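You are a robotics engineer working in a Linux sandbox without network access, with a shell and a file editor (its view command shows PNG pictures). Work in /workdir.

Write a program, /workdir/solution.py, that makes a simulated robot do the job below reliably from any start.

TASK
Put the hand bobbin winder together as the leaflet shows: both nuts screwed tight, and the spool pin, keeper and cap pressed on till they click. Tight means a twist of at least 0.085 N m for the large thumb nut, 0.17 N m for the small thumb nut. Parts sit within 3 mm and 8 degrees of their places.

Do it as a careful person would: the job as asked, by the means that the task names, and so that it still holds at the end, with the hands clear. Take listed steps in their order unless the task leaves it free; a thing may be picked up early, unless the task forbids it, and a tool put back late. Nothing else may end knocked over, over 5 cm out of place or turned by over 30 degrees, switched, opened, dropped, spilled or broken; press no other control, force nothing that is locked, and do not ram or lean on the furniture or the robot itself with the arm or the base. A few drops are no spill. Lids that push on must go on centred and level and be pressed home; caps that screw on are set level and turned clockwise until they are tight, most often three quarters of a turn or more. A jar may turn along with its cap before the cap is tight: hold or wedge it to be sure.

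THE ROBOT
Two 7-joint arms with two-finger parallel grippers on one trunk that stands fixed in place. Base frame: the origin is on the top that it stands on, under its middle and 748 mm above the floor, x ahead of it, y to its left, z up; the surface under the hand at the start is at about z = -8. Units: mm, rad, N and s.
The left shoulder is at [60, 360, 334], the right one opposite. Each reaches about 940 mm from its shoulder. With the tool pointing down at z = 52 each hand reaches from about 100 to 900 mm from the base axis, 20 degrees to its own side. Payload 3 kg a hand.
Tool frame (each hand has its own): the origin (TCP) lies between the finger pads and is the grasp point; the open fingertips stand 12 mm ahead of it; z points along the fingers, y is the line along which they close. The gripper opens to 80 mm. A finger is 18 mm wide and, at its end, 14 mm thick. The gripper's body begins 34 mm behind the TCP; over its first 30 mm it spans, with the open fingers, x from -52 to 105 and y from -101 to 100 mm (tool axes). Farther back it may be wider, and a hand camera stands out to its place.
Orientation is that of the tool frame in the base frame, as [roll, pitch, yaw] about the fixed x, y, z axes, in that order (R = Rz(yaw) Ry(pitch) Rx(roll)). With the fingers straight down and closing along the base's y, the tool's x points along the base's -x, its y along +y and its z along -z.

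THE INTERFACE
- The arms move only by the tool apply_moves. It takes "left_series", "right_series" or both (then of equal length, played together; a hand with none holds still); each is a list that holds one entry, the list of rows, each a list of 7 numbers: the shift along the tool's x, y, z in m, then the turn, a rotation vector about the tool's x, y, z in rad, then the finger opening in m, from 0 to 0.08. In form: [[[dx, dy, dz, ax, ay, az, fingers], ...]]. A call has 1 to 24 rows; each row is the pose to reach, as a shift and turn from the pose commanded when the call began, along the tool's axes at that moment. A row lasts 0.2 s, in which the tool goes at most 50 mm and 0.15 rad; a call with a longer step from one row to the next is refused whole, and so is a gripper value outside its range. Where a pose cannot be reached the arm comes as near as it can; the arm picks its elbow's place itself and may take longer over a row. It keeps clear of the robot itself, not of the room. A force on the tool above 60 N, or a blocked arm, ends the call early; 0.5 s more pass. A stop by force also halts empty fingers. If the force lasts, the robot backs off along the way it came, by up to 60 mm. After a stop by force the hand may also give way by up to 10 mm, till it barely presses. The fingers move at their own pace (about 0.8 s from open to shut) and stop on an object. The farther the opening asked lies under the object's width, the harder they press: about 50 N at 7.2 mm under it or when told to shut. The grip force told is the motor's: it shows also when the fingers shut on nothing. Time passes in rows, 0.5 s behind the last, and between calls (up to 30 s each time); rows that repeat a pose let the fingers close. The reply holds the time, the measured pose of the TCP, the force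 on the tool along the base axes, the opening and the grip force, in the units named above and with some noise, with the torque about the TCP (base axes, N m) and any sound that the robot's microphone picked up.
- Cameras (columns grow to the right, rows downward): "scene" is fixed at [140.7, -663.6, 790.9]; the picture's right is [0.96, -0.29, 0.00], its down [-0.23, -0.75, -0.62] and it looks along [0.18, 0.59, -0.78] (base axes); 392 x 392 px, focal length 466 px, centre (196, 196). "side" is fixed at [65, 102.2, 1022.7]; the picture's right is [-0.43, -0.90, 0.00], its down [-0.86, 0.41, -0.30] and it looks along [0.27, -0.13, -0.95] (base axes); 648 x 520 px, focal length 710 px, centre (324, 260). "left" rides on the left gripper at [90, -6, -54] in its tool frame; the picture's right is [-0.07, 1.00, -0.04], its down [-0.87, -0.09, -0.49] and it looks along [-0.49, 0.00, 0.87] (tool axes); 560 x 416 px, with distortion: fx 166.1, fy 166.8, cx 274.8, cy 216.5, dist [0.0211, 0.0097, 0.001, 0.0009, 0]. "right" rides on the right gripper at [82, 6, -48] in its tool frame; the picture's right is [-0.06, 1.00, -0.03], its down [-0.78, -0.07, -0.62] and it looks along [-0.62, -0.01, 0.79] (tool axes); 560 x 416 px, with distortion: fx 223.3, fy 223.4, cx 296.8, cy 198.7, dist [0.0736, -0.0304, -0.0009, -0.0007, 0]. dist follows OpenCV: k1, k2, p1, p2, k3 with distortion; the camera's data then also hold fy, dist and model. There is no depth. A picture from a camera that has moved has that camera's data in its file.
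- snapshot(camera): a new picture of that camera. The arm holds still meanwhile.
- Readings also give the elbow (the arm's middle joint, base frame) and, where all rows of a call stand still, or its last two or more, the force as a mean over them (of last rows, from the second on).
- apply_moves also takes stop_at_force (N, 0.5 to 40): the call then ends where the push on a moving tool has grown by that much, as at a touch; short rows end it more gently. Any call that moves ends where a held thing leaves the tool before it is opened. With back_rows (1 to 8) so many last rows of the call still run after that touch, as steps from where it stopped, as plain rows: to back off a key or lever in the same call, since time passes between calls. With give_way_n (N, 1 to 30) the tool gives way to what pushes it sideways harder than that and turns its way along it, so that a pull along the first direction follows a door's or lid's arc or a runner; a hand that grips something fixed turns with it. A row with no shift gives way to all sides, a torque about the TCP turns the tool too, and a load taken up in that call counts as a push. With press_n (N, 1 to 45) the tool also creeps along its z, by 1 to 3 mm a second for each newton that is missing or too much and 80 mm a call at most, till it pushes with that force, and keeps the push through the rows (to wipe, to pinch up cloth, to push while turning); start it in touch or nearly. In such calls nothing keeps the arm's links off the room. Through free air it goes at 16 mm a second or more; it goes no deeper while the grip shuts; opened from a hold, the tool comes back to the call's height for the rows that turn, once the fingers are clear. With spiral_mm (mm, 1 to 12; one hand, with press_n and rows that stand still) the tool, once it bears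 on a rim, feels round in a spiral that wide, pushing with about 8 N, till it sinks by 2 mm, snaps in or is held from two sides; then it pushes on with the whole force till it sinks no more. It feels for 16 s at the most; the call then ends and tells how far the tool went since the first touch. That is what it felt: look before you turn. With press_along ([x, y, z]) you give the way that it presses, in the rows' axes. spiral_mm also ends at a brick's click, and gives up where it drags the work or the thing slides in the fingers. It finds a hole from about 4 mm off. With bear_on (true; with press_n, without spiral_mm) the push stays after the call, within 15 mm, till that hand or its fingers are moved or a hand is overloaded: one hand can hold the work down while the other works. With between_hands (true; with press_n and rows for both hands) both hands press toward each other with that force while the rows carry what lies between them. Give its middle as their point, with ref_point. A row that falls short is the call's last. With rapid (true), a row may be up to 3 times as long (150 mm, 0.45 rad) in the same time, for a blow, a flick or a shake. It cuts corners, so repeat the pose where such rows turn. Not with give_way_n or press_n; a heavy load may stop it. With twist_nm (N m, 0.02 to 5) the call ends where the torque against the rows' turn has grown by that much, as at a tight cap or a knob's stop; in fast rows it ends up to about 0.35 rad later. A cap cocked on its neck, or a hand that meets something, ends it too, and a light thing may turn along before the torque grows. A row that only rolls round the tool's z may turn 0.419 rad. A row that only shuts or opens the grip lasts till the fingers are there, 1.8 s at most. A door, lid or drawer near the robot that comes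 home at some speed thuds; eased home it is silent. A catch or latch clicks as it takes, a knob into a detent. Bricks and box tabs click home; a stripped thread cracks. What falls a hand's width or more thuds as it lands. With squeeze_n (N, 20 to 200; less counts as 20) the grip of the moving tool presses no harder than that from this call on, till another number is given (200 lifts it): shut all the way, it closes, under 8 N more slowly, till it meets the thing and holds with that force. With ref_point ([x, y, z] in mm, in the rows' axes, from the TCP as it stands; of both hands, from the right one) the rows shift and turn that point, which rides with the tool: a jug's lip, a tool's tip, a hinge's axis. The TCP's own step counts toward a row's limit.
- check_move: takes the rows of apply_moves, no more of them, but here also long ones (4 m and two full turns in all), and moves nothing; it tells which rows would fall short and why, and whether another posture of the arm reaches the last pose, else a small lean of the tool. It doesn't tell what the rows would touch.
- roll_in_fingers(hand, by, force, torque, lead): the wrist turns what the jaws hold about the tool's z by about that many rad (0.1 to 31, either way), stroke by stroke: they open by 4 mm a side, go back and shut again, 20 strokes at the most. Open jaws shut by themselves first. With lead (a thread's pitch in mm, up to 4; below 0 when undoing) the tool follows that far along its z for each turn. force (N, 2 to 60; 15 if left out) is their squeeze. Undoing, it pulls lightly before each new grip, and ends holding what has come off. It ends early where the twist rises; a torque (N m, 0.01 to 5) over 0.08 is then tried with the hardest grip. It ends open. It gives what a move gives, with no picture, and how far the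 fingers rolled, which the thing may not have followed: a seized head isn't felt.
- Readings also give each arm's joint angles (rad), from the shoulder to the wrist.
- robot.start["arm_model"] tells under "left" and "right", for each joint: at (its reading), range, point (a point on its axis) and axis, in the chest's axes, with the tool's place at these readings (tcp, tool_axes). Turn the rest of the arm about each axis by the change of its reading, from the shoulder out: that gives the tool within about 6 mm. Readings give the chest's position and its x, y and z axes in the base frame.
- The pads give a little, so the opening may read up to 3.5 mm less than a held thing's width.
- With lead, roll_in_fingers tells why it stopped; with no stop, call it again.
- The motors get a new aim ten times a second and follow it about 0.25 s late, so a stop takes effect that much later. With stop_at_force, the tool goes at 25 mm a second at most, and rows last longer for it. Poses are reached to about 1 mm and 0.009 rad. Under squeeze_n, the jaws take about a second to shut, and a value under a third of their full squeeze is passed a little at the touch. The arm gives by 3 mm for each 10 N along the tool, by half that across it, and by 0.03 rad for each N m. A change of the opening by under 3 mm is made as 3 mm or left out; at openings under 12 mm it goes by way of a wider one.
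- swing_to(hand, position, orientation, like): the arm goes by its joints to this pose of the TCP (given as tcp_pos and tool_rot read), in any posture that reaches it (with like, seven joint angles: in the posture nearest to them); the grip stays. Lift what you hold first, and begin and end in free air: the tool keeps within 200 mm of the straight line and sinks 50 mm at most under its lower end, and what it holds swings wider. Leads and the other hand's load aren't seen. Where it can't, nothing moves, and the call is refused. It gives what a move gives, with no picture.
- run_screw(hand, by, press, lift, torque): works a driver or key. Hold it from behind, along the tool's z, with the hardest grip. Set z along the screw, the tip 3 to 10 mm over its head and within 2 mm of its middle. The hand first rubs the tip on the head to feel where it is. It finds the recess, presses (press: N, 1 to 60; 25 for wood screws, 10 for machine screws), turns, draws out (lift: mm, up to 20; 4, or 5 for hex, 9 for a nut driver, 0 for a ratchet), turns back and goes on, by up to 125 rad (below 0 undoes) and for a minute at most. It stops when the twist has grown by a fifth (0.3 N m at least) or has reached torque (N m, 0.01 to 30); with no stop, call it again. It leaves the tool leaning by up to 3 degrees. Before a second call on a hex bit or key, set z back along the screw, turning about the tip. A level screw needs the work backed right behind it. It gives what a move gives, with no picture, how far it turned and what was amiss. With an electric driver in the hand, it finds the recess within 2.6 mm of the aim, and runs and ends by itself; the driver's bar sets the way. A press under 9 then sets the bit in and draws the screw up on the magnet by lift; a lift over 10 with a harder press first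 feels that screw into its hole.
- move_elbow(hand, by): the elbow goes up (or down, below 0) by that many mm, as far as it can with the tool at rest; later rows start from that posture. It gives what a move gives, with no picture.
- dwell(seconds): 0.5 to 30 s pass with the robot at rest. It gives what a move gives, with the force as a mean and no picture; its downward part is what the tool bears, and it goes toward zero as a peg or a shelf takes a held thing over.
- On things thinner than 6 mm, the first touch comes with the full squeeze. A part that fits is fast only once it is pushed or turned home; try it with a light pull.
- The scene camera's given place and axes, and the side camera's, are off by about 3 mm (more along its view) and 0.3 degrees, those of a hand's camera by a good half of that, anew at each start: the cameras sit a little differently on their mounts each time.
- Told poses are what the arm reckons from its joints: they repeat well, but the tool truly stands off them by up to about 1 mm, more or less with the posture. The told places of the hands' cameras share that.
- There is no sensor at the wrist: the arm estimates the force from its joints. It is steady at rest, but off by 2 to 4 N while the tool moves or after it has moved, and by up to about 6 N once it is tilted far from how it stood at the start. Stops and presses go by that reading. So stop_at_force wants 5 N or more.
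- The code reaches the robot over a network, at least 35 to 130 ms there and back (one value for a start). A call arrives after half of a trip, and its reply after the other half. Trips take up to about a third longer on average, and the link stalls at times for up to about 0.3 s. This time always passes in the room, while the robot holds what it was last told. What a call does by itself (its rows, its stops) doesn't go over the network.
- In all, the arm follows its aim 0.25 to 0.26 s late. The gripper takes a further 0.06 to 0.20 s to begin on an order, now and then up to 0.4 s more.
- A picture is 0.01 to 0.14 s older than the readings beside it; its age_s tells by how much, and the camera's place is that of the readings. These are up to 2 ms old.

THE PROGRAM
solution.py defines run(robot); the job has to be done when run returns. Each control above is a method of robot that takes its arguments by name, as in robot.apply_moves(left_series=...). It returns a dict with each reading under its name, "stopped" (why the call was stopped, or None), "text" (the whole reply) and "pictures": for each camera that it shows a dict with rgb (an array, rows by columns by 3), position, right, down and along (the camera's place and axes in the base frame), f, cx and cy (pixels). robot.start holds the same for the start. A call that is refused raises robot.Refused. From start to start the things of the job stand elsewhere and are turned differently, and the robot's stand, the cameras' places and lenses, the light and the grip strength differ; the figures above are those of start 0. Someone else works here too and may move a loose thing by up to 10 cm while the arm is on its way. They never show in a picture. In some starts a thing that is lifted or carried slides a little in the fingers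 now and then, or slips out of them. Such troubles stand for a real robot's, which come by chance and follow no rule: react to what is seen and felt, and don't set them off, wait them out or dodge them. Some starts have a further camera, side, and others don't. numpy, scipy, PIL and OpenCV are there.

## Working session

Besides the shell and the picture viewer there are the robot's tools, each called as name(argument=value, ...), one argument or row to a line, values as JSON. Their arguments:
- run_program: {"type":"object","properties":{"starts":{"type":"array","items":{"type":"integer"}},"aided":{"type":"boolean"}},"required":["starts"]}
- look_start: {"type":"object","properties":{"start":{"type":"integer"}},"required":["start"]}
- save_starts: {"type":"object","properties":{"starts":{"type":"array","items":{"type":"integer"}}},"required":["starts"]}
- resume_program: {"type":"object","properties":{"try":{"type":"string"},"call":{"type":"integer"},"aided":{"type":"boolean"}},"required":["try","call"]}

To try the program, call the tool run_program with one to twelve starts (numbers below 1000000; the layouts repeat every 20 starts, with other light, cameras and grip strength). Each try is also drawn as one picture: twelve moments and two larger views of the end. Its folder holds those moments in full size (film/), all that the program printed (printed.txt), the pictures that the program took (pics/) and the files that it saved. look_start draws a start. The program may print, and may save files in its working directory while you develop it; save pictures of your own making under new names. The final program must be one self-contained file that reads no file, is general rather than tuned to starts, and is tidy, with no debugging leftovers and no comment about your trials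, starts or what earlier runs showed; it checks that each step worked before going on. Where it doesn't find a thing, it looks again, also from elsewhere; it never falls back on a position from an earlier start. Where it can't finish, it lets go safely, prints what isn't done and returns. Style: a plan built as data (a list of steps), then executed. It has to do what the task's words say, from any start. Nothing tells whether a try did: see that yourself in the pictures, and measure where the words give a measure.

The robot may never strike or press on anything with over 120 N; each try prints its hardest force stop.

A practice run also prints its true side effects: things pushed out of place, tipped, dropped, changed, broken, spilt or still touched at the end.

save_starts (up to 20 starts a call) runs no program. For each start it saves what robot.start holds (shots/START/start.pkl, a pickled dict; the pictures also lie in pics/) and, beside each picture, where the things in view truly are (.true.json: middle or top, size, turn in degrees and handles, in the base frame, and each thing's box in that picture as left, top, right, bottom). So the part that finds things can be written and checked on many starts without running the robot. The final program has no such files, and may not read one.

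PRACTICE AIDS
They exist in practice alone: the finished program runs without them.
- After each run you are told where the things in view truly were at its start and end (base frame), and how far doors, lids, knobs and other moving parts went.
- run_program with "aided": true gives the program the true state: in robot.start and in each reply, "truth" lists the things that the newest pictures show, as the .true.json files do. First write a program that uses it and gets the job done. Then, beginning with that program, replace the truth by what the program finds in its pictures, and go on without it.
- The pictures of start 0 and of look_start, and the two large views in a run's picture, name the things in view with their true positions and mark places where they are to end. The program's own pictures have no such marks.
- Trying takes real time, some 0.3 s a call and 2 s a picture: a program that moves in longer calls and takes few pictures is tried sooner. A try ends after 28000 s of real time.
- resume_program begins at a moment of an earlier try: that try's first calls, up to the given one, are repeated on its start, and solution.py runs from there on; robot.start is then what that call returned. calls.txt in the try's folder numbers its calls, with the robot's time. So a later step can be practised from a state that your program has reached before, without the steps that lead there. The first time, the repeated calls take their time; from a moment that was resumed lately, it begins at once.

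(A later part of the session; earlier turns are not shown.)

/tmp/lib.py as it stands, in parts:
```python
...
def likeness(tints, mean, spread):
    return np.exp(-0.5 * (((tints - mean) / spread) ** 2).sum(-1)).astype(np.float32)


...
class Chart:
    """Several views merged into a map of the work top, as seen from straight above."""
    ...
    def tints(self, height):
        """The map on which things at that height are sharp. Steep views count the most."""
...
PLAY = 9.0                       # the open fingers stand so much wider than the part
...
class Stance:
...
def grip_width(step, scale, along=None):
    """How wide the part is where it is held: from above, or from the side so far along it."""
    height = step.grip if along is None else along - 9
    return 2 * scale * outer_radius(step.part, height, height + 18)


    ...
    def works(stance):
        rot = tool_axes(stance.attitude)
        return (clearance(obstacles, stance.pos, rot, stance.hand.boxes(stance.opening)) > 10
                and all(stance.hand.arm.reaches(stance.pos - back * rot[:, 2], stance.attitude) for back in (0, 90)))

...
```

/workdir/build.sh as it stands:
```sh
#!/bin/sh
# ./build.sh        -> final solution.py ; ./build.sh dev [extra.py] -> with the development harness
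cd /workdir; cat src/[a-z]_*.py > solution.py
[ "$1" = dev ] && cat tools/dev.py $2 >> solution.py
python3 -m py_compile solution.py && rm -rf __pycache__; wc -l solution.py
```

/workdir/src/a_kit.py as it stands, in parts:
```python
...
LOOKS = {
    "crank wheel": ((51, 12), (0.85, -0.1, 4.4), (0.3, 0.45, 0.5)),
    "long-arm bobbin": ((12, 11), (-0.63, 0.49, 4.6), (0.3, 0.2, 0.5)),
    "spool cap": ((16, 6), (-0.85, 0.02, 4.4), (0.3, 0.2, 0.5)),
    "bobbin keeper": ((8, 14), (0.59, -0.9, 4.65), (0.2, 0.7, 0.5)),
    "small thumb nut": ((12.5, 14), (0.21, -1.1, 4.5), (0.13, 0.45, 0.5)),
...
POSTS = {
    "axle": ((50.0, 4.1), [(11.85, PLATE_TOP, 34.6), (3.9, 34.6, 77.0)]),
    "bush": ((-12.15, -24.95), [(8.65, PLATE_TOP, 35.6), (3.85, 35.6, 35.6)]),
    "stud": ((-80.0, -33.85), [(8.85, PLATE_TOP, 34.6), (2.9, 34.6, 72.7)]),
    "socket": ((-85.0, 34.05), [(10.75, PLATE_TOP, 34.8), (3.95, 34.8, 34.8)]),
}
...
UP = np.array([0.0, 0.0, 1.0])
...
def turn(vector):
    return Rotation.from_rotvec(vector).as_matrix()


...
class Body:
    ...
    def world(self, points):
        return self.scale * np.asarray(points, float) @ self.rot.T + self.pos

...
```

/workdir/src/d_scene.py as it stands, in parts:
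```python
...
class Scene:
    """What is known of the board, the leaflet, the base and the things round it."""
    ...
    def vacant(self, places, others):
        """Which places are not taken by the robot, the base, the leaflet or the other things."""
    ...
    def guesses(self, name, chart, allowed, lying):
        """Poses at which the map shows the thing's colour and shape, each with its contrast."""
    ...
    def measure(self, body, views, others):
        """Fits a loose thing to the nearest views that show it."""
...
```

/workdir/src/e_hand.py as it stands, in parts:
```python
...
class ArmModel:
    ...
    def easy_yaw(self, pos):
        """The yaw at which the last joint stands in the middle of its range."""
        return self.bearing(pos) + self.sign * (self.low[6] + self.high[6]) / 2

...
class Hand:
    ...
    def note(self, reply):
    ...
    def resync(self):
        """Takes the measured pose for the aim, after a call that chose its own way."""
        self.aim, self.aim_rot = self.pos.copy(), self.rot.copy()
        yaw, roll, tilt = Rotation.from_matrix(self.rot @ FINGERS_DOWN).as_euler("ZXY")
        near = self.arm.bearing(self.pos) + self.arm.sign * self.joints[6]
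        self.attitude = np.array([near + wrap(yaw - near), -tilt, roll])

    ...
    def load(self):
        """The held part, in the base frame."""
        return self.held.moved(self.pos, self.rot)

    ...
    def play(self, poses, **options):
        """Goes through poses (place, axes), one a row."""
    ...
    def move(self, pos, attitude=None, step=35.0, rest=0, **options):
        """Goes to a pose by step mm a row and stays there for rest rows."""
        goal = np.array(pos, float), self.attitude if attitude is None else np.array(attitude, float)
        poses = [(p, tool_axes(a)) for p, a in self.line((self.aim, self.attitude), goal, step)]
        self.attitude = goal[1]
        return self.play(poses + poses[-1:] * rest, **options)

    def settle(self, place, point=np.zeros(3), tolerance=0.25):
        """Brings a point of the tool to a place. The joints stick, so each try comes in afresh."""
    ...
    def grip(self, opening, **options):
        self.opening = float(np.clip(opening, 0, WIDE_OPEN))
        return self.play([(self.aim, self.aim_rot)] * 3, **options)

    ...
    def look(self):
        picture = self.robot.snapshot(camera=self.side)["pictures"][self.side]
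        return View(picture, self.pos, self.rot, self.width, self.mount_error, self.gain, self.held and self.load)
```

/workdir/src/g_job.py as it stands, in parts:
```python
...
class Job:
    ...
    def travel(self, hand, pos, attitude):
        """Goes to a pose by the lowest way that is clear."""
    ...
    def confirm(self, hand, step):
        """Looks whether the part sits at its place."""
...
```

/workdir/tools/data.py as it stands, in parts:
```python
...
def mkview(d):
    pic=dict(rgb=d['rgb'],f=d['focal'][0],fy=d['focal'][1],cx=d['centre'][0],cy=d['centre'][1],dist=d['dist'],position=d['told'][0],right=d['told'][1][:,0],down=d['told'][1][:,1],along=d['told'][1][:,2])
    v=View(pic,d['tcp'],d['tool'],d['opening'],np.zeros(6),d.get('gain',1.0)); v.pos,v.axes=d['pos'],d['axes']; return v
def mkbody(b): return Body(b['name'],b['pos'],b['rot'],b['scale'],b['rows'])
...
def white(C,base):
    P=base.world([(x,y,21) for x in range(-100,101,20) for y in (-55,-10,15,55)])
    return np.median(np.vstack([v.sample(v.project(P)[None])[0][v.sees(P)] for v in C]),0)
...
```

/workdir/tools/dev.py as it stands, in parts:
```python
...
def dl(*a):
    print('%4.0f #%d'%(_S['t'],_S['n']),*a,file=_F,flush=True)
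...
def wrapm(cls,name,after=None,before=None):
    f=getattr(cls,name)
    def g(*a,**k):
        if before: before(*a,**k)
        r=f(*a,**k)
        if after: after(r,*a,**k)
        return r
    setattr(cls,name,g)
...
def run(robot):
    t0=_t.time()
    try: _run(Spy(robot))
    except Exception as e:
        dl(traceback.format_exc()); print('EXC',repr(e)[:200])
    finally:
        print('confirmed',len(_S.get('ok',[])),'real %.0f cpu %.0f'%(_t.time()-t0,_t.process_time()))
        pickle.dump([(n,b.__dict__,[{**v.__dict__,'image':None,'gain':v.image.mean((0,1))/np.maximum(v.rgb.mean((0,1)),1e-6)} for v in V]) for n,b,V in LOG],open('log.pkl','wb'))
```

```bash
cd /workdir && sed -i "s/'image':None,/'image':None,'load':v.load and v.load.__dict__,/" tools/dev.py && sed -i "s/v.pos,v.axes=d\['pos'\],d\['axes'\]; return v/v.pos,v.axes=d['pos'],d['axes']; v.load=d.get('load') and mkbody(d['load']); return v/" tools/data.py
cat > dv <<'E'
#!/bin/sh
# dv RUN [from-pattern]: compact dev log
sed -n "/${2:-STEP}/,\$p" /workdir/runs/$1/dev.txt | grep -v "^    \|^  File" | sed 's/apply_moves //; s/  */ /g; s/\[ /[/g; s/, /,/g; s/; the commanded pose is now the measured one//' | cut -c1-${W:-210}
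E
chmod +x dv; ./dv 012_start21; ./dv 012_start30; ./dv 012_start22
```

```text
 93 #63 STEP spool pin
 108 #65 swing_to left [329.1,441.3,140.2] F [0.0,0.2,-0.7] M 0.09 w 79.9 
 112 #71 follow 3 spool pin [331.08 468.98 13.7 ] [1.31 0.95 0.94] ax [0.14 0.93 -0.33] q 0.57 TRUE-est [-0.4 0.1 -1.6] tilt 109
 112 #71 stance left [333.6 475.7 15.53] [-1.76 0. -0.12] cost 1.6
 123 #77 left {'squeeze_n': 200.0} [333.5,475.3,16.0] F [-0.9,2.6,-0.7] M 0.21 w 3.8 
 123 #77 held [-48.46 0. -14.08] tilt -1.915
 123 #78 INHAND true-kin (tool) [-0. -0.2 0.7] tilt 109 kin 109
 123 #78 fit 4 sight_load spool pin d [-0.4 0.06 0.96] w [0.03 -3.74 0. ] q 0.61 TRUE-est [-0.2 0.4 0.3] tilt 109
 147 #90 fit 5 hand_over spool pin d [-0.39 0.26 -1.32] w [-3.12 2.3 -2.04] q 0.68 TRUE-est [0.7 -0.5 0.6] tilt 47
 163 #99 right {'squeeze_n': 200.0} [398.6,259.9,192.3] F [-1.5,-0.4,-0.1] M -0.25 w 5.4 
 163 #99 held [2.84 0. 82.06] tilt 0.035
 170 #103 INHAND true-kin (tool) [-0.1 -0.4 -0.8] tilt 47 kin 47
 170 #103 fit 6 sight_load spool pin d [-1.46 0.4 1.12] w [-0.31 2.19 0.01] q 0.88 TRUE-est [0.8 -2.3 0.2] tilt 47
 172 #105 INHAND true-kin (tool) [0.2 -0.3 -1.1] tilt 0 kin 0
 174 #107 INHAND true-kin (tool) [0.1 -0.7 -0.9] tilt 0 kin 0
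 174 #107 fit 7 aim_at_post base d [0.18 0.06 -0.42] w [0. 0. 0.05] q 0.83 s 0.9282
 174 #107 fit 8 sight_load spool pin d [-1.52 0.33 1.22] w [-0.01 2.02 -0.01] q 0.92 TRUE-est [1.5 -1.3 2. ] tilt 0
 186 #113 right [314.5,135.0,112.5] F [-1.2,0.7,1.6] M -0.05 w 5.4 stopped by force
 203 #114 right {'press_n': 8,'spiral_mm': 4} [313.1,135.2,111.4] F [7.2,-2.2,5.6] M -0.17 w 5.4 the right tool went since the first touch: [-1.4,0.3,-1.2]
 203 #114 Traceback (most recent call last):
<run_path>.Trouble: it does not go down on its post

 93 #64 STEP spool pin
 108 #70 follow 3 spool pin [414.46 367.82 8.17] [0.09 0.47 0.32] ax [-0.1 0.94 -0.33] q 0.76 TRUE-est [-0.6 -0.3 0.5] tilt 109
 108 #70 stance left [417.6 340.41 21.2 ] [-1.46 0. 0. ] cost 0.7
 120 #77 left {'squeeze_n': 200.0} [417.5,340.5,21.8] F [0.2,-1.4,-1.6] M 0.0 w 34.6 
 120 #77 held [-16.25 0. -2. ] tilt -1.904
 120 #78 INHAND true-kin (tool) [-0.2 -0.6 -0.5] tilt 109 kin 109
 120 #78 fit 4 sight_load spool pin d [-0.22 0.46 0.74] w [-0.56 -4.6 1.6 ] q 0.62 TRUE-est [-1. -0.1 1.3] tilt 109
 140 #88 off aim right [-1.1 -0.64 2.34] [398.9 92.7 240.6] [1.57 0.85 0. ] [0.62 0.07 0.28 2.36 1.58 0.48 -2.08]
 140 #89 fit 5 hand_over spool pin d [0.47 -1.03 -0.19] w [0.09 -5.3 4.95] q 0.68 TRUE-est [-1. 0.1 0.7] tilt 48
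 142 #90 off aim right [-1. -0.64 2.34] [399. 92.7 240.6] [1.57 0.85 0. ] [0.62 0.07 0.28 2.36 1.58 0.48 -2.08]
 144 #91 off aim right [-0.68 0.06 2.5 ] [399.3 117.4 219.5] [1.57 0.85 0. ] [0.64 0.17 0.29 2.29 1.64 0.43 -2.13]
 146 #92 off aim right [-1.08 0.15 2.26] [398.9 122. 215.3] [1.57 0.85 0. ] [0.64 0.18 0.3 2.27 1.65 0.43 -2.14]
 147 #93 off aim right [-1.25 -0.7 2.43] [399.8 121. 213.2] [1.57 0.85 0. ] [0.64 0.19 0.3 2.27 1.65 0.43 -2.15]
 149 #94 off aim right [-1.36 -0.71 2.63] [399.8 121.5 213.3] [1.57 0.85 0. ] [0.64 0.19 0.3 2.27 1.65 0.43 -2.15]
 151 #95 right {'squeeze_n': 200.0} [399.8,121.5,213.2] F [-1.5,-1.7,0.9] M -0.23 w 5.7 
 151 #95 off aim right [-1.36 -0.71 2.53] [399.8 121.5 213.2] [1.57 0.85 0. ] [0.64 0.19 0.3 2.27 1.66 0.43 -2.15]
 151 #95 held [0.43 -0. 84.56] tilt 0.007
 158 #99 INHAND true-kin (tool) [-0.6 0.7 -0.4] tilt 48 kin 49
 158 #99 fit 6 sight_load spool pin d [-1.67 -0.05 1.39] w [0.23 2.26 0. ] q 0.82 TRUE-est [-0.7 -2. 0.4] tilt 48
 160 #101 INHAND true-kin (tool) [0.2 0.3 -1. ] tilt 0 kin 0
 162 #103 INHAND true-kin (tool) [-0.5 0.1 -1.2] tilt 0 kin 0
 162 #103 fit 7 aim_at_post base d [-0.13 -0.26 0.24] w [0. 0. 0.11] q 0.82 s 0.9488
 162 #103 fit 8 sight_load spool pin d [-0.86 -0.18 0.47] w [0.14 1.37 -0. ] q 0.71 TRUE-est [-0.3 -0.4 1.6] tilt 0
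 174 #110 right [381.7,30.0,114.9] F [-1.4,-0.8,3.9] M 0.24 w 5.7 stopped by force
 192 #111 right {'press_n': 8,'spiral_mm': 4} [381.8,29.4,112.7] F [1.6,-1.8,8.7] M -0.11 w 5.7 the right tool went since the first touch: [0.0,-0.2,-1.9]
 192 #111 Traceback (most recent call last):
<run_path>.Trouble: it does not go down on its post

 92 #63 STEP spool pin
 111 #68 swing_to right [318.6,331.5,65.8] F [0.9,-0.3,-0.2] M -0.14 w 80.0 
 114 #72 follow 3 spool pin [298.5 397.1 18.02] [1.36 -0.47 0.73] ax [-0.28 0.94 -0.21] q 0.85 TRUE-est [-0.9 0.4 -0.7] tilt 102
 114 #72 stance right [308.12 368.85 28.06] [1.86 0. 0. ] cost 1.7
 131 #82 right {'squeeze_n': 200.0} [308.1,368.8,28.2] F [1.2,-0.6,0.5] M -0.14 w 34.4 
 131 #82 held [16.65 0. -0.56] tilt 1.789
 131 #83 INHAND true-kin (tool) [-0.6 0.6 0.7] tilt 102 kin 102
 131 #83 fit 4 sight_load spool pin d [-0.52 0.09 0.46] w [0.06 1.01 0.2 ] q 0.88 TRUE-est [-0.5 -0.1 -0.3] tilt 102
 145 #87 swing_to right [400.0,-186.7,175.3] F [1.9,-0.9,-0.7] M -0.05 w 34.4 
 151 #89 off aim left [1.9 -0. 3.16] [401.9 -65.9 280.4] [-1.57 0.85 0. ] [0.78 -0.07 0.06 2.42 1.45 0.54 -1.96]
 153 #90 off aim left [2.4 0.89 3.26] [442.4 -91.3 257.4] [-1.57 0.85 0. ] [0.76 0.1 0.05 2.28 1.45 0.55 -1.98]
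 154 #92 off aim left [2.1 0.39 3.86] [362.1 -91.8 258. ] [-1.57 0.85 0. ] [0.83 -0.03 0.13 2.44 1.61 0.45 -2.03]
 156 #94 off aim left [2.2 0.26 3.86] [402.2 -103.2 248.1] [-1.57 0.85 0. ] [0.79 0.07 0.11 2.33 1.56 0.48 -2.04]
 156 #95 fit 5 hand_over spool pin d [0.27 1.96 -1.17] w [0.89 2.73 4.14] q 0.64 TRUE-est [-0.4 -1.2 1. ] tilt 48
 158 #96 off aim left [2.1 0.26 3.86] [402.1 -103.2 248.1] [-1.57 0.85 0. ] [0.79 0.07 0.11 2.33 1.56 0.48 -2.04]
 160 #97 off aim left [1.82 0.61 3.8 ] [401.8 -126.9 224.8] [-1.57 0.85 0. ] [0.81 0.17 0.13 2.26 1.63 0.45 -2.1 ]
 161 #98 off aim left [1.32 0.11 3.86] [401.3 -131.9 220.9] [-1.57 0.85 0. ] [0.81 0.19 0.13 2.25 1.64 0.44 -2.11]
 163 #99 off aim left [1.84 0.13 3.73] [400.5 -132. 216.9] [-1.57 0.85 0. ] [0.81 0.2 0.14 2.25 1.66 0.44 -2.12]
 165 #100 off aim left [1.85 0.14 3.45] [400.2 -132. 216.7] [-1.57 0.85 0. ] [0.81 0.2 0.14 2.25 1.66 0.44 -2.12]
 167 #101 left {'squeeze_n': 200.0} [400.3,-131.9,216.7] F [1.5,0.4,0.6] M -0.29 w 5.6 
 167 #101 off aim left [1.95 0.24 3.45] [400.3 -131.9 216.7] [-1.57 0.85 0. ] [0.81 0.2 0.14 2.25 1.66 0.44 -2.12]
 167 #101 held [1.23 0. 83.99] tilt 0.019
 176 #105 swing_to right [359.6,-620.0,290.2] F [0.5,-1.0,-0.7] M -0.11 w 54.2 
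 177 #107 INHAND true-kin (tool) [-1.6 -0.4 0.3] tilt 48 kin 48
 177 #107 fit 6 sight_load spool pin d [-2.78 -0.17 2.31] w [-0.13 3.31 -0.24] q 0.77 TRUE-est [-0.2 2.3 0.4] tilt 48
 180 #110 INHAND true-kin (tool) [-1.3 0.2 -0.1] tilt 0 kin 0
 182 #112 INHAND true-kin (tool) [-0.7 -0.2 0.3] tilt 0 kin 0
 182 #112 fit 7 aim_at_post base d [0.08 0.83 -0.13] w [0. 0. 0.57] q 0.86 s 0.9496
 182 #112 fit 8 sight_load spool pin d [-2.1 -0.38 2.39] w [0.47 2.56 -0.08] q 0.80 TRUE-est [-0.1 1.4 2.1] tilt 0
 192 #117 left [388.6,127.4,115.6] F [2.0,0.1,0.5] M 0.13 w 5.6 stopped by force
 209 #118 left {'press_n': 8,'spiral_mm': 4} [386.7,125.4,112.5] F [2.2,-1.0,7.7] M -0.05 w 5.6 the left tool went since the first touch: [-2.4,-1.9,-3.2]
 209 #118 lowered [-1.28 -3.02 24.47] rest 23 [-1.44 0.03 0.01]
 211 #119 left {'press_n': 10} [387.4,125.6,110.5] F [3.7,-0.6,10.4] M -0.07 w 5.6 heard: snap
 212 #120 pressed [-82.43 32.83 22.35] seat 21.8
 213 #121 off aim left [-2.2 1.4 -1. ] [385.2 127. 109.5] [-1.44 0.03 0.01] [0.68 0.04 -0.05 2.74 0.05 0.35 -0.86]
 215 #122 off aim left [-2.5 1.1 -1.11] [384.9 126.7 148.5] [-1.44 0.03 0.01] [0.67 -0.08 -0.05 2.74 0.02 0.47 -0.84]
 217 #123 off aim left [-2.5 1. -1.31] [384.9 126.6 148.3] [-1.44 0.03 0.01] [0.67 -0.08 -0.05 2.74 0.02 0.47 -0.84]
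 219 #127 fit 9 confirm base d [0.12 -0.05 0.2 ] w [0. 0. -0.08] q 0.86 s 0.9487
 219 #127 fit 10 confirm spool pin d [-0.69 -0.69 0.61] w [0. 0. 0.] q 0.64 TRUE-est [-0.1 -1.4 0.5] tilt 2
 219 #127 STEP large spool
 235 #140 swing_to left [339.8,379.8,195.0] F [0.7,-0.6,0.2] M 0.04 w 79.7 
 243 #144 off aim right [-2.9 0.8 -0.7] [467.1 -19.2 194.3] [0. -0.45 0. ] [-0.02 0.41 0.69 1.97 0.02 1.22 0.66]
 245 #145 swing_to right [470.0,-20.0,195.0] F [0.1,-1.2,-1.7] M -0.23 w 80.0 
 256 #157 stock 11 4 of 4 [('pool cap',459,-295,14),('ge spool',493,268,35),('holder',476,309,14),('holder',382,226,14)]
 267 #163 follow 12 large spool [493.39 267.59 35.09] [0.28 -0.07 0.1 ] ax [0. 0. 1.] q 0.72 TRUE-est [0.3 -0.5 -0.2] tilt 0
 267 #163 stance left [493.67 267.52 57.64] [-0.8 0. 0. ] cost 1.3
 274 #167 left {'squeeze_n': 200.0} [493.3,267.7,57.3] F [1.3,0.1,-0.8] M 0.14 w 37.8 
 274 #167 held [-0.29 -0. 51.53] tilt 0.002
 274 #168 INHAND true-kin (tool) [-0.6 -0.1 0.2] tilt 0 kin 0
 274 #168 fit 13 sight_load large spool d [-0.73 -0.26 0.22] w [-0.19 1.55 -0.02] q 0.62 TRUE-est [0. 0.2 0. ] tilt 0
 277 #170 left [493.3,267.5,170.0] F [0.5,0.9,-0.5] M -0.15 w 21.1 heard: thud | stopped in row 4 (left hand): the held thing left the tool
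 277 #170 Traceback (most recent call last):
<run_path>.Trouble: the left arm was stopped on its way: stopped in row 4 (left hand): the held thing left the tool
```

```bash
cd /workdir && ./dv 012_start25 | grep -v "sight_load\|confirm base\|aim_at_post base\|swing"; ./dv 012_start28 "hand_over"| grep -v "confirm base\|aim_at_post base\|swing"; ./dv 012_start33 "hand_over" | grep -v "sight_load\|confirm base\|aim_at_post base\|swing"
```

```text
 94 #64 STEP spool pin
 109 #70 follow 3 spool pin [513.64 231.19 18.42] [-0.21 -0.3 -0.62] ax [0.22 -0.96 -0.2 ] q 0.70 TRUE-est [-0.4 0.1 0.2] tilt 102
 109 #70 stance left [506.71 260.26 26.94] [-1.35 0. 0. ] cost 0.7
 118 #75 left {'squeeze_n': 200.0} [506.5,260.5,26.9] F [-0.2,2.6,0.4] M 0.04 w 35.9 
 118 #75 held [17.07 0. -0.65] tilt 1.776
 118 #76 INHAND true-kin (tool) [0.2 -0.2 -0.2] tilt 102 kin 102
 128 #80 off aim right [2.4 0.76 0.4 ] [402.4 38.3 278.2] [1.57 0.85 0. ] [0.62 -0.12 0.17 2.48 1.44 0.58 -1.98]
 130 #81 off aim right [2.6 0.67 0.3 ] [362.6 64.5 255. ] [1.57 0.85 0. ] [0.69 -0.09 0.23 2.5 1.61 0.48 -2.07]
 132 #83 off aim right [3. 0.07 0.4 ] [443. 63.9 255.1] [1.57 0.85 0. ] [0.61 0.06 0.17 2.34 1.45 0.56 -2.02]
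 133 #85 off aim right [2.8 0.4 0.5] [402.8 75.5 245.3] [1.57 0.85 0. ] [0.65 0.03 0.21 2.4 1.56 0.5 -2.08]
 133 #86 fit 5 hand_over spool pin d [0.23 1.69 1.49] w [-4.11 -2.1 1.99] q 0.72 TRUE-est [-0.6 -1. -0.3] tilt 46
 135 #87 off aim right [2.9 0.4 0.5] [402.9 75.5 245.3] [1.57 0.85 0. ] [0.65 0.03 0.21 2.4 1.56 0.5 -2.08]
 137 #88 off aim right [3.03 0.12 0.7 ] [402.6 103.9 225.4] [1.57 0.85 0. ] [0.67 0.13 0.24 2.32 1.62 0.46 -2.13]
 141 #90 off aim right [2.96 0.42 0.32] [400.3 108.5 220.2] [1.57 0.85 0. ] [0.68 0.15 0.24 2.31 1.64 0.45 -2.15]
 143 #91 off aim right [2.8 0.65 0.5 ] [399.7 108.6 220.7] [1.57 0.85 0. ] [0.68 0.14 0.25 2.31 1.64 0.45 -2.14]
 144 #92 right {'squeeze_n': 200.0} [399.6,108.5,220.7] F [-0.6,0.8,1.3] M 0.12 w 5.8 
 144 #92 off aim right [2.7 0.55 0.5 ] [399.6 108.5 220.7] [1.57 0.85 0. ] [0.68 0.14 0.25 2.31 1.64 0.45 -2.14]
 144 #92 held [3.99 0. 86.5 ] tilt 0.046
 155 #98 INHAND true-kin (tool) [0.9 -0.3 -0.6] tilt 46 kin 46
 157 #100 INHAND true-kin (tool) [0. -0.3 -0.9] tilt 0 kin 0
 159 #102 INHAND true-kin (tool) [0.7 0.3 -1.1] tilt 0 kin 0
 167 #106 right [396.4,16.6,122.1] F [0.4,-0.6,2.8] M 0.11 w 5.8 stopped by force
 184 #107 right {'press_n': 8,'spiral_mm': 4} [394.2,12.2,116.9] F [0.7,2.4,7.4] M 0.19 w 5.8 the right tool went since the first touch: [-1.8,-4.2,-5.2]
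 184 #107 lowered [-0.14 -3.66 25.76] rest 23 [1.63 0.05 -0.02]
 186 #108 right {'press_n': 10} [394.4,12.2,116.9] F [-0.5,1.5,10.2] M 0.17 w 5.8 
 187 #109 right {'press_n': 16} [394.2,12.3,116.7] F [0.4,0.1,16.3] M 0.08 w 5.8 
 189 #110 right {'press_n': 22} [394.9,12.6,115.8] F [0.3,-1.3,21.0] M 0.07 w 5.8 
 191 #111 right {'press_n': 28} [394.2,13.1,112.5] F [1.4,0.8,23.3] M 0.1 w 5.8 heard: snap
 192 #112 pressed [-81.97 33.15 21.19] seat 21.8
 196 #114 off aim right [-2.3 -1.9 -3.65] [391.9 11.2 149.1] [1.63 0.05 -0.02] [0.89 0.15 -0.05 2.43 0.05 0.53 -0.84]
 198 #115 off aim right [-2.4 -2. -3.55] [391.8 11.1 149.2] [1.63 0.05 -0.02] [0.89 0.15 -0.05 2.43 0.05 0.53 -0.84]
 200 #119 fit 10 confirm spool pin d [-0.48 -0.14 0.54] w [0. 0. 0.] q 0.60 TRUE-est [-0.4 -0.9 0.6] tilt 3
 200 #119 STEP large spool
 205 #125 follow 11 large spool [528.88 -132.19 34.58] [0.05 0.48 0.87] ax [0. 0. 1.] q 0.70 TRUE-est [0.1 -0.3 -0.5] tilt 0
 205 #125 stance right [528.93 -131.71 58.28] [1.04 0. 0. ] cost 1.3
 215 #131 right {'squeeze_n': 200.0} [529.1,-131.5,58.4] F [0.6,0.3,-0.4] M 0.06 w 38.9 
 215 #131 held [0.11 -0. 53.44] tilt -0.003
 215 #132 INHAND true-kin (tool) [0.2 -0.3 0.5] tilt 0 kin 0
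 221 #136 INHAND true-kin (tool) [0.3 -0.4 -0.5] tilt 0 kin 0
 222 #138 INHAND true-kin (tool) [0.4 -0.4 0.1] tilt 0 kin 0
 222 #138 fit 15 aim_at_post spool pin d [-1. -0.85 0.63] w [1.63 -2.66 0. ] q 0.84 TRUE-est [0.2 -0.1 0.7] tilt 2
 242 #145 right [394.7,15.1,103.1] F [1.6,3.2,1.0] M 0.12 w 38.9 stopped by force
 242 #145 lowered [1.42 0.81 45.66] rest 44.7 [1.62 0. -0. ]
 250 #152 fit 17 confirm large spool d [-1.68 -0.91 0.48] w [0. 0. 0.] q 0.60 TRUE-est [-0. -0. 0.1] tilt 1
 250 #152 STEP spool cap
 254 #153 off aim right [-1.4 -0.87 1.92] [444.3 -430.2 141.3] [0.61 0. 0. ] [0.29 -0.09 -0.48 2.75 -0.1 0.47 -0.71]
 259 #160 follow 18 spool cap [445.7 -429.33 13.09] [-0. 0.17 0.43] ax [0. 0. 1.] q 0.85 TRUE-est [0.3 0.2 -0.5] tilt 0
 259 #160 stance right [445.69 -429.16 21.59] [0.61 0. 0. ] cost 1.3
 268 #165 right {'squeeze_n': 200.0} [445.7,-429.4,21.9] F [-0.1,1.4,0.5] M 0.04 w 16.9 
 268 #165 held [-0.13 0. 16.74] tilt -0.000
 268 #166 INHAND true-kin (tool) [-0.3 0.2 0.5] tilt 0 kin 0
 278 #172 INHAND true-kin (tool) [-0.4 -0.1 0.5] tilt 0 kin 0
 279 #174 INHAND true-kin (tool) [-0.9 0.4 0.8] tilt 0 kin 0
 279 #174 fit 22 aim_at_post spool pin d [-0.25 -0.05 0.19] w [1.95 -0.71 0. ] q 0.57 TRUE-est [-0.7 0.1 0.7] tilt 1
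 296 #182 right [396.1,15.3,129.6] F [-0.1,1.4,0.9] M 0.08 w 16.6 stopped by force
 296 #182 lowered [0.75 0.39 109.41] rest 108 [1.63 -0. 0. ]
 298 #183 right {'press_n': 10} [396.3,15.8,129.4] F [-0.7,0.1,9.1] M 0.08 w 16.6 
 299 #184 right {'press_n': 16} [396.4,16.1,129.1] F [-1.3,0.2,15.4] M 0.04 w 16.6 
 301 #185 right {'press_n': 22} [396.5,15.9,128.9] F [-2.4,-0.1,22.4] M 0.06 w 16.6 
 303 #186 right {'press_n': 28} [397.1,16.2,128.3] F [-4.5,0.2,28.9] M 0.02 w 16.6 
 305 #187 right {'press_n': 34} [397.0,16.2,128.2] F [-3.8,0.1,34.9] M 0.12 w 16.6 
 306 #188 right {'press_n': 40} [396.1,15.5,127.7] F [-2.8,1.4,40.8] M 0.15 w 16.6 heard: snap
 308 #189 pressed [-83.32 33. 107.46] seat 107
 312 #191 off aim right [-2.8 -4.2 -6.39] [393.3 11.3 150. ] [1.63 0.01 -0.01] [0.8 0.16 0.04 2.4 -0.02 0.59 -0.77]
 313 #192 off aim right [-2.8 -4.1 -6.49] [393.3 11.4 149.9] [1.63 0.01 -0.01] [0.8 0.16 0.04 2.4 -0.02 0.59 -0.77]
 316 #196 fit 24 confirm spool cap d [-0.63 -0.71 -0.16] w [0. 0. 0.] q 0.80 TRUE-est [-0.2 -0.3 0.4] tilt 1
 142 #87 fit 5 hand_over spool pin d [0.57 0.2 -0.51] w [-2.4 2.7 -2.82] q 0.77 TRUE-est [-0.5 -1.1 1.4] tilt 48
 151 #92 right {'squeeze_n': 200.0} [400.2,173.1,214.7] F [-1.4,3.1,0.4] M -0.28 w 5.8 
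 151 #92 held [2.49 0. 86.37] tilt 0.027
 158 #96 INHAND true-kin (tool) [0.4 0.4 -1. ] tilt 48 kin 47
 158 #96 fit 6 sight_load spool pin d [-0.73 0.11 0.15] w [0.39 1.24 0.01] q 0.83 TRUE-est [-0.3 -1.6 -0.1] tilt 48
 161 #98 INHAND true-kin (tool) [-0.6 -0.3 -1. ] tilt 1 kin 0
 162 #100 INHAND true-kin (tool) [-0.1 0.3 -1.6] tilt 0 kin 0
 162 #100 fit 8 sight_load spool pin d [0.15 -0.15 -0.71] w [0.13 -0.69 -0.02] q 0.75 TRUE-est [-0.5 0.2 0.9] tilt 0
 169 #103 right [337.8,84.9,114.3] F [-0.9,-0.7,1.4] M -0.08 w 5.8 stopped by force
 186 #104 right {'press_n': 8,'spiral_mm': 4} [337.9,86.0,113.0] F [2.6,-4.6,8.0] M 0.0 w 5.8 the right tool went since the first touch: [0.0,0.9,-1.4]
 186 #104 lowered [0.9 0.67 25.88] rest 23 [1.8 0.02 -0.01]
 188 #105 right {'press_n': 10} [337.8,86.1,112.9] F [1.9,-4.8,10.1] M 0.16 w 5.8 
 190 #106 right {'press_n': 16} [338.2,86.9,112.3] F [1.1,-4.6,16.0] M 0.02 w 5.8 
 192 #107 right {'press_n': 22} [338.6,86.6,108.8] F [0.0,-4.9,20.9] M -0.03 w 5.8 heard: snap
 193 #108 pressed [-87.61 35.47 21.63] seat 21.8
 197 #110 off aim right [-2.3 -0.8 -3.24] [336.3 85.8 146.3] [1.79 0.03 -0.01] [1.07 0.22 -0.05 2.33 0.05 0.56 -0.81]
 199 #111 off aim right [-2.2 -0.8 -3.34] [336.4 85.8 146.2] [1.79 0.03 -0.01] [1.07 0.22 -0.05 2.33 0.05 0.57 -0.81]
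 201 #115 fit 10 confirm spool pin d [-0.49 0.05 1.43] w [0. 0. 0.] q 0.70 TRUE-est [-0.9 1.4 0.6] tilt 2
 201 #115 STEP large spool
 207 #116 off aim right [2.7 -0.2 0.3] [362.7 -620.2 290.3] [-0.3 0. 0. ] [-0.05 -0.49 -0.64 2.59 -0.34 0.99 -0.14]
 236 #136 off aim right [2.1 -0.3 -2.9] [472.1 -20.3 192.1] [0. -0.45 0. ] [-0.02 0.42 0.68 1.96 0. 1.21 0.67]
 252 #150 off aim right [2.2 -0.2 1.9] [362.2 -620.2 291.9] [-0.3 0. 0. ] [-0.08 -0.49 -0.61 2.59 -0.34 0.99 -0.14]
 252 #150 stock 11 4 of 4 [('pool cap',309,-157,10),('ge spool',445,200,32),('holder',328,187,10),('holder',423,276,10)]
 262 #156 follow 12 large spool [444.66 200.21 32.22] [0.01 0.05 -0.18] ax [0. 0. 1.] q 0.77 TRUE-est [-0.7 0.7 -0. ] tilt 0
 262 #156 stance left [444.67 200.25 54.8 ] [-0.78 0. 0. ] cost 1.3
 275 #163 left {'squeeze_n': 200.0} [445.0,200.3,54.8] F [-0.8,-1.6,-0.3] M 0.26 w 39.1 
 275 #163 held [0.36 -0. 53.1 ] tilt 0.003
 275 #164 INHAND true-kin (tool) [1. -0.3 0. ] tilt 0 kin 0
 275 #164 fit 13 sight_load large spool d [-1.97 -0.05 0.58] w [0.22 0.01 -0.07] q 0.78 TRUE-est [-2.3 1.9 0.5] tilt 0
 280 #168 INHAND true-kin (tool) [0.3 -0.4 13.7] tilt 0 kin 0
 282 #170 INHAND true-kin (tool) [0.1 0.1 14. ] tilt 0 kin 0
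 282 #170 fit 15 sight_load large spool d [7.69 -2.21 -4.56] w [0.2 -5.09 -0.26] q 0.41 TRUE-est [2.5 -7.7 -18.6] tilt 0
 282 #170 fit 16 aim_at_post spool pin d [-1.03 0.41 1.32] w [-0.5 -2.24 0. ] q 0.87 TRUE-est [-0.2 1. 0.1] tilt 2
 300 #176 left [338.5,83.8,113.2] F [-0.1,-2.8,-0.2] M 0.4 w 37.5 stopped by force
 317 #177 left {'press_n': 8,'spiral_mm': 4} [339.6,84.4,113.1] F [-5.7,-4.0,6.6] M 0.08 w 37.5 the left tool went since the first touch: [0.9,0.5,0.1]
 317 #177 Traceback (most recent call last):
<run_path>.Trouble: it does not go down on its post

 137 #89 fit 5 hand_over spool pin d [-0.13 0.35 -0.05] w [-0.17 -4.01 2.95] q 0.73 TRUE-est [-0.4 -0.6 0.4] tilt 49
 146 #94 off aim right [2.37 -0.2 -1.12] [399.9 244. 217.3] [1.57 0.85 0. ] [1.01 0.42 0.07 1.94 1.56 0.35 -1.92]
 151 #97 right {'squeeze_n': 200.0} [399.5,244.5,217.4] F [-0.9,-1.6,1.2] M 0.06 w 5.7 
 151 #97 held [0.44 0. 84.59] tilt 0.004
 162 #103 INHAND true-kin (tool) [0.8 0.6 -0.1] tilt 49 kin 49
 167 #107 INHAND true-kin (tool) [0.4 0.5 -0.8] tilt 0 kin 0
 168 #109 INHAND true-kin (tool) [-0.2 0.5 -0.4] tilt 1 kin 0
 178 #114 right [387.6,150.1,115.2] F [-1.2,-0.4,2.5] M 0.06 w 5.7 stopped by force
 195 #115 right {'press_n': 8,'spiral_mm': 4} [387.7,150.4,110.4] F [-0.4,-0.7,2.0] M 0.06 w 5.4 the right tool went since the first touch: [-0.3,-0.2,-4.8] | heard: snap | stopped in row 6 (right hand): it san
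 195 #115 lowered [1.01 0.36 22.07] rest 23 [1.79 0.01 -0. ]
 196 #116 pressed [-85.47 35.06 22.11] seat 21.8
 203 #123 fit 10 confirm spool pin d [0.05 -0.12 1.7 ] w [0. 0. 0.] q 0.84 TRUE-est [0.4 -0.1 -0.6] tilt 0
 203 #123 STEP large spool
 221 #134 follow 11 large spool [499.69 183.98 35.01] [-0.02 -0.19 -0.55] ax [0. 0. 1.] q 0.84 TRUE-est [0.3 0.2 -0.5] tilt 0
 221 #134 stance left [499.67 183.79 56.99] [-0.77 0. 0. ] cost 1.3
 232 #141 left {'squeeze_n': 200.0} [499.7,183.9,56.8] F [0.3,0.8,-0.6] M -0.06 w 38.1 
 232 #141 held [0.15 -0. 51.99] tilt 0.004
 232 #142 INHAND true-kin (tool) [-0.1 0.2 0.5] tilt 0 kin 0
 237 #146 INHAND true-kin (tool) [0.2 -0. 0.2] tilt 0 kin 0
 238 #148 INHAND true-kin (tool) [-0.4 -0.3 0.3] tilt 0 kin 1
 238 #148 fit 15 aim_at_post spool pin d [0.07 -0.33 1.34] w [0.44 0.28 0. ] q 0.90 TRUE-est [0.4 -0.1 -0.2] tilt 0
 263 #158 left [388.0,149.5,101.1] F [-1.0,-1.5,-0.6] M 0.1 w 38.1 stopped by force
 263 #158 lowered [0.65 -0.31 46.21] rest 44.7 [-1.35 0. 0.01]
 270 #165 fit 17 confirm large spool d [0.43 -0.79 1.45] w [0. 0. 0.] q 0.75 TRUE-est [0.1 0.4 -0.1] tilt 0
 270 #165 STEP spool cap
 278 #167 off aim right [-1.61 1.5 1.44] [498.5 -269.8 140.8] [0.98 0. 0. ] [-0.12 0.07 0.31 2.57 -0.04 0.51 -0.76]
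 280 #172 follow 18 spool cap [500.11 -271.3 13. ] [0.31 -0.11 -0.12] ax [0. 0. 1.] q 0.91 TRUE-est [-0.4 -0.6 0.1] tilt 0
 280 #172 stance right [500.42 -271.41 21.05] [0.98 0. 0. ] cost 1.6
 290 #177 right {'squeeze_n': 200.0} [500.2,-271.1,21.1] F [0.3,-2.1,3.3] M 0.15 w 16.2 
 290 #177 held [0.1 -0. 16.36] tilt -0.002
 290 #178 INHAND true-kin (tool) [-0.1 0.2 -0.1] tilt 0 kin 0
 299 #184 INHAND true-kin (tool) [0.1 -0.2 -0.2] tilt 0 kin 0
 300 #186 INHAND true-kin (tool) [-0.3 0.6 -0.5] tilt 0 kin 0
 300 #186 fit 22 aim_at_post spool pin d [-0.51 0.49 -0.01] w [0.86 0.11 0. ] q 0.81 TRUE-est [-0.1 -0.8 1.3] tilt 0
 315 #193 right [387.3,151.1,126.0] F [-1.4,-3.3,1.8] M 0.1 w 16.2 stopped by force
 315 #193 lowered [0.21 0.65 109.64] rest 108 [1.78 -0. -0. ]
 316 #194 right {'press_n': 10} [387.3,151.5,125.8] F [-0.9,-2.9,8.5] M 0.12 w 16.2 
 318 #195 right {'press_n': 16} [387.7,151.7,124.5] F [-0.7,-3.2,15.7] M 0.08 w 16.2 
 320 #196 right {'press_n': 22} [387.9,151.6,123.7] F [-2.1,-4.5,22.5] M 0.08 w 16.2 heard: snap
 321 #197 pressed [-85. 33.35 107.14] seat 107
 324 #199 off aim right [-1.1 -2. -4.21] [386.8 149.6 148.8] [1.78 0. -0.01] [0.99 0.41 0.01 2.01 -0. 0.72 -0.78]
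 326 #200 off aim right [-1.2 -2. -4.41] [386.7 149.6 148.6] [1.78 0. -0.01] [1. 0.41 0.01 2.01 -0. 0.72 -0.78]
 328 #204 fit 24 confirm spool cap d [-1.19 0.38 0.13] w [0. 0. 0.] q 0.80 TRUE-est [-0.5 -0.7 0.8] tilt 1
```

```bash
cd /workdir && grep -h "stock 2" runs/01[12]_*/dev.txt | cut -c1-420
```

```text
  93 #63 stock 2 14 of 14 [('nk wheel', 388, -160, 19), ('m bobbin', 291, -308, 10), ('pool cap', 346, -308, 13), ('n keeper', 496, -317, 2), ('humb nut', 416, 402, 12), ('ge spool', 427, 207, 34), ('ion disc', 308, 296, 19), ('ion disc', 305, 361, 19), ('humb nut', 306, -142, 12), ('pool pin', 331, 469, 14, 'L'), (' spindle', 441, -33, 36), ('n spring', 429, 344, 13), ('holder', 311, 232, 14), ('holder', 405, 310, 1
  91 #63 stock 2 13 of 14 [('nk wheel', 474, -138, 19), ('m bobbin', 485, 388, 12), ('pool cap', 459, -294, 14), ('n keeper', 377, 401, 13), ('humb nut', 529, -261, 12), ('ion disc', 378, 293, 20), ('ion disc', 373, 359, 20), ('humb nut', 375, -320, 13), ('pool pin', 298, 397, 18, 'L'), (' spindle', 491, -25, 36), ('n spring', 532, -348, 13), ('holder', 382, 226, 14), ('holder', 476, 309, 15)]
  95 #64 stock 2 14 of 14 [('nk wheel', 514, -248, 19), ('m bobbin', 451, 322, 11), ('pool cap', 446, -429, 13), ('n keeper', 548, -411, 12), ('humb nut', 384, -269, 12), ('ge spool', 529, -132, 35), ('ion disc', 369, 256, 19), ('ion disc', 377, 188, 19), ('humb nut', 349, -423, 12), ('pool pin', 514, 231, 19, 'L'), (' spindle', 514, 28, 37), ('n spring', 359, 324, 13), ('holder', 385, 119, 14), ('holder', 479, 209, 
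  97 #64 stock 2 14 of 14 [('nk wheel', 446, -227, 16), ('m bobbin', 421, -364, 8), ('pool cap', 309, -157, 10), ('n keeper', 362, -347, 9), ('humb nut', 269, 263, 9), ('ge spool', 445, 201, 32), ('ion disc', 321, 256, 16), ('ion disc', 314, 324, 16), ('humb nut', 322, -376, 10), ('pool pin', 463, 368, 8, 'L'), (' spindle', 413, -36, 33), ('n spring', 261, 361, 10), ('holder', 328, 187, 10), ('holder', 423, 276, 10)]
  93 #63 stock 2 5 of 5 [('pool cap', 346, -308, 13), ('ge spool', 427, 207, 34), ('pool pin', 331, 469, 14, 'L'), ('holder', 310, 231, 14), ('holder', 405, 309, 13)]
  92 #63 stock 2 4 of 5 [('pool cap', 459, -295, 14), ('pool pin', 299, 397, 18, 'L'), ('holder', 382, 226, 15), ('holder', 476, 309, 15)]
  94 #64 stock 2 5 of 5 [('pool cap', 446, -429, 13), ('ge spool', 529, -132, 35), ('pool pin', 514, 231, 18, 'L'), ('holder', 385, 119, 14), ('holder', 478, 209, 14)]
  96 #64 stock 2 4 of 5 [('pool cap', 309, -157, 10), ('pool pin', 463, 368, 8, 'L'), ('holder', 328, 187, 10), ('holder', 423, 276, 10)]
  93 #64 stock 2 5 of 5 [('pool cap', 547, -391, 7), ('ge spool', 468, 14, 29), ('pool pin', 414, 368, 8, 'L'), ('holder', 467, 213, 9), ('holder', 374, 130, 8)]
  93 #64 stock 2 5 of 5 [('pool cap', 500, -271, 13), ('ge spool', 500, 184, 35), ('pool pin', 425, 433, 18, 'L'), ('holder', 480, 332, 14), ('holder', 383, 251, 13)]
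```

```bash
cd /workdir && ./py <<'E'
L=load('/workdir/runs/011_start22')
n,base,V=L[2]
for k in (0,1):
    w=white(L[k][2],base)
    for v in V[6*k:6*k+6]: v.image=(v.image/w*[170,165,140]).astype(np.float32)
sc=Scene(base,V); ch=Chart(V)
print(sc.leaflet.pos,sc.leaflet.rot[:,0])
allowed=sc.vacant(ch.grid,[])&ch.covered
for lying in (0,1):
  for c,g in sc.guesses('large spool',ch,allowed,lying):
    b,s=sc.measure(g,V,[]); print(lying,c,g.middle,b.middle,s)
t=ch.tints(sc.level+62*sc.scale)
l=likeness(t,*LOOKS['large spool'][1:])
im=np.dstack([np.exp(t[...,2]),l*255,allowed*100]).clip(0,255).astype(np.uint8)[::-1,::-1]
cv2.imwrite('v/a.png',cv2.resize(im,None,fx=1.5,fy=1.5)[:,:,::-1])
i,j=((np.array([494,277])-ch.grid[0,0])/2).astype(int); print(t[i,j])
E
```

```text
[570.04  75.04  -4.75] [ 0.08 -1.   -0.  ]
0 0.40911245 [482.   266.    34.72] [482.02 268.08  34.2 ] 0.15153095126152039
0 0.39368463 [ 526.   -620.     25.21] [ 525.81 -619.92   25.29] 0.11290471255779266
0 0.3874595 [ 528.   -566.     25.21] [ 528.74 -568.03   25.48] 0.10020619630813599
1 0.5228737 [502.   268.    24.26] [508.9  268.08  19.05] 0.3863692283630371
1 0.5228737 [502.   268.    24.26] [503.21 268.06  29.7 ] 0.29731082916259766
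1 0.13419743 [ 288.   -594.     14.76] [ 286.21 -594.7     9.96] 0.24983510375022888
1 0.13419743 [ 288.   -594.     14.76] [ 286.14 -591.95   14.35] 0.2189946472644806
1 0.12634765 [ 250.   -596.     14.76] [ 249.63 -594.75   13.56] 0.1989225298166275
1 0.12634765 [ 250.   -596.     14.76] [ 250.01 -594.31   14.13] 0.2369350641965866
[-0.01 -0.04  5.48]
```

View /workdir/v/a.png

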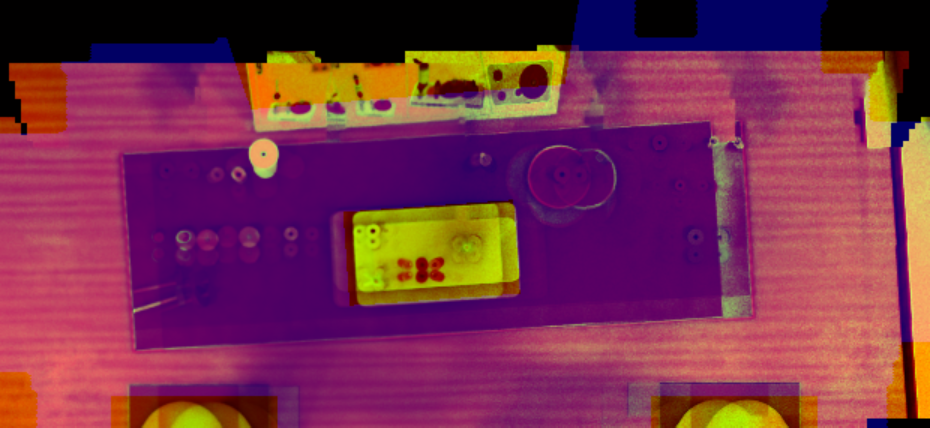

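```bash
cd /workdir && cat > /tmp/x.py <<'E'
PLAN=[PLAN[i] for i in (0,1,5,6,7,8)]
def _yaws(h,name):
    h.look()
    r=h.robot.snapshot(camera='scene')
    return [(t['name'][-8:],t['yaw'],t['centre']) for t in r['truth'] if t['name'] in(name,'winder base')]
def _exp(j,h,st):
    foot=j.scene.base.world([*POSTS[st.post][0],0]); pos=foot+UP*(st.seat*j.scene.scale+19)
    att=(h.arm.easy_yaw(pos),0,0)
    h.opening=grip_width(st,j.scene.scale)+PLAY
    j.travel(h,pos+40*UP,att); h.move(pos+6*UP); h.settle(pos)
    dl('EXP',st.part,_yaws(h,st.part))
    def mom(n=12): return np.array([h.robot._r.dwell(seconds=0.5)[h.side+'_moment'][2] for _ in range(n)])
    h.grip(0,squeeze_n=200); a=mom()
    for k in range(4):
        h.play([(h.aim,h.aim_rot@turn([0,0,0.012]))]*2); b=mom(); dl('EXP moment %.3f+-%.3f'%(b.mean()-a.mean(),b.std()),_yaws(h,st.part))
    h.grip(grip_width(st,j.scene.scale)+PLAY)
    for k in (1.35,1.7,2.1,2.6,3.3,4.2,5.5):
        h.move(pos+6*UP,att); h.settle(pos)
        r=h.note(h.robot.roll_in_fingers(hand=h.side,by=0.8,force=15,torque=k*st.twist,lead=st.lead)); h.opening=h.width; h.resync()
        dl('EXP torque %.3f'%(k*st.twist),_yaws(h,st.part))
        if 'crack' in r['text'] or 'rose to' not in r['text']: break
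    h.move(h.aim+50*UP); j.confirm(h,st)
wrapm(Job,'carry_out',lambda r,j,st:st.twist and _exp(j,min(j.hands,key=lambda h:abs(h.pos[1])),st))
E
./build.sh dev /tmp/x.py
```

```text
1401 solution.py
```

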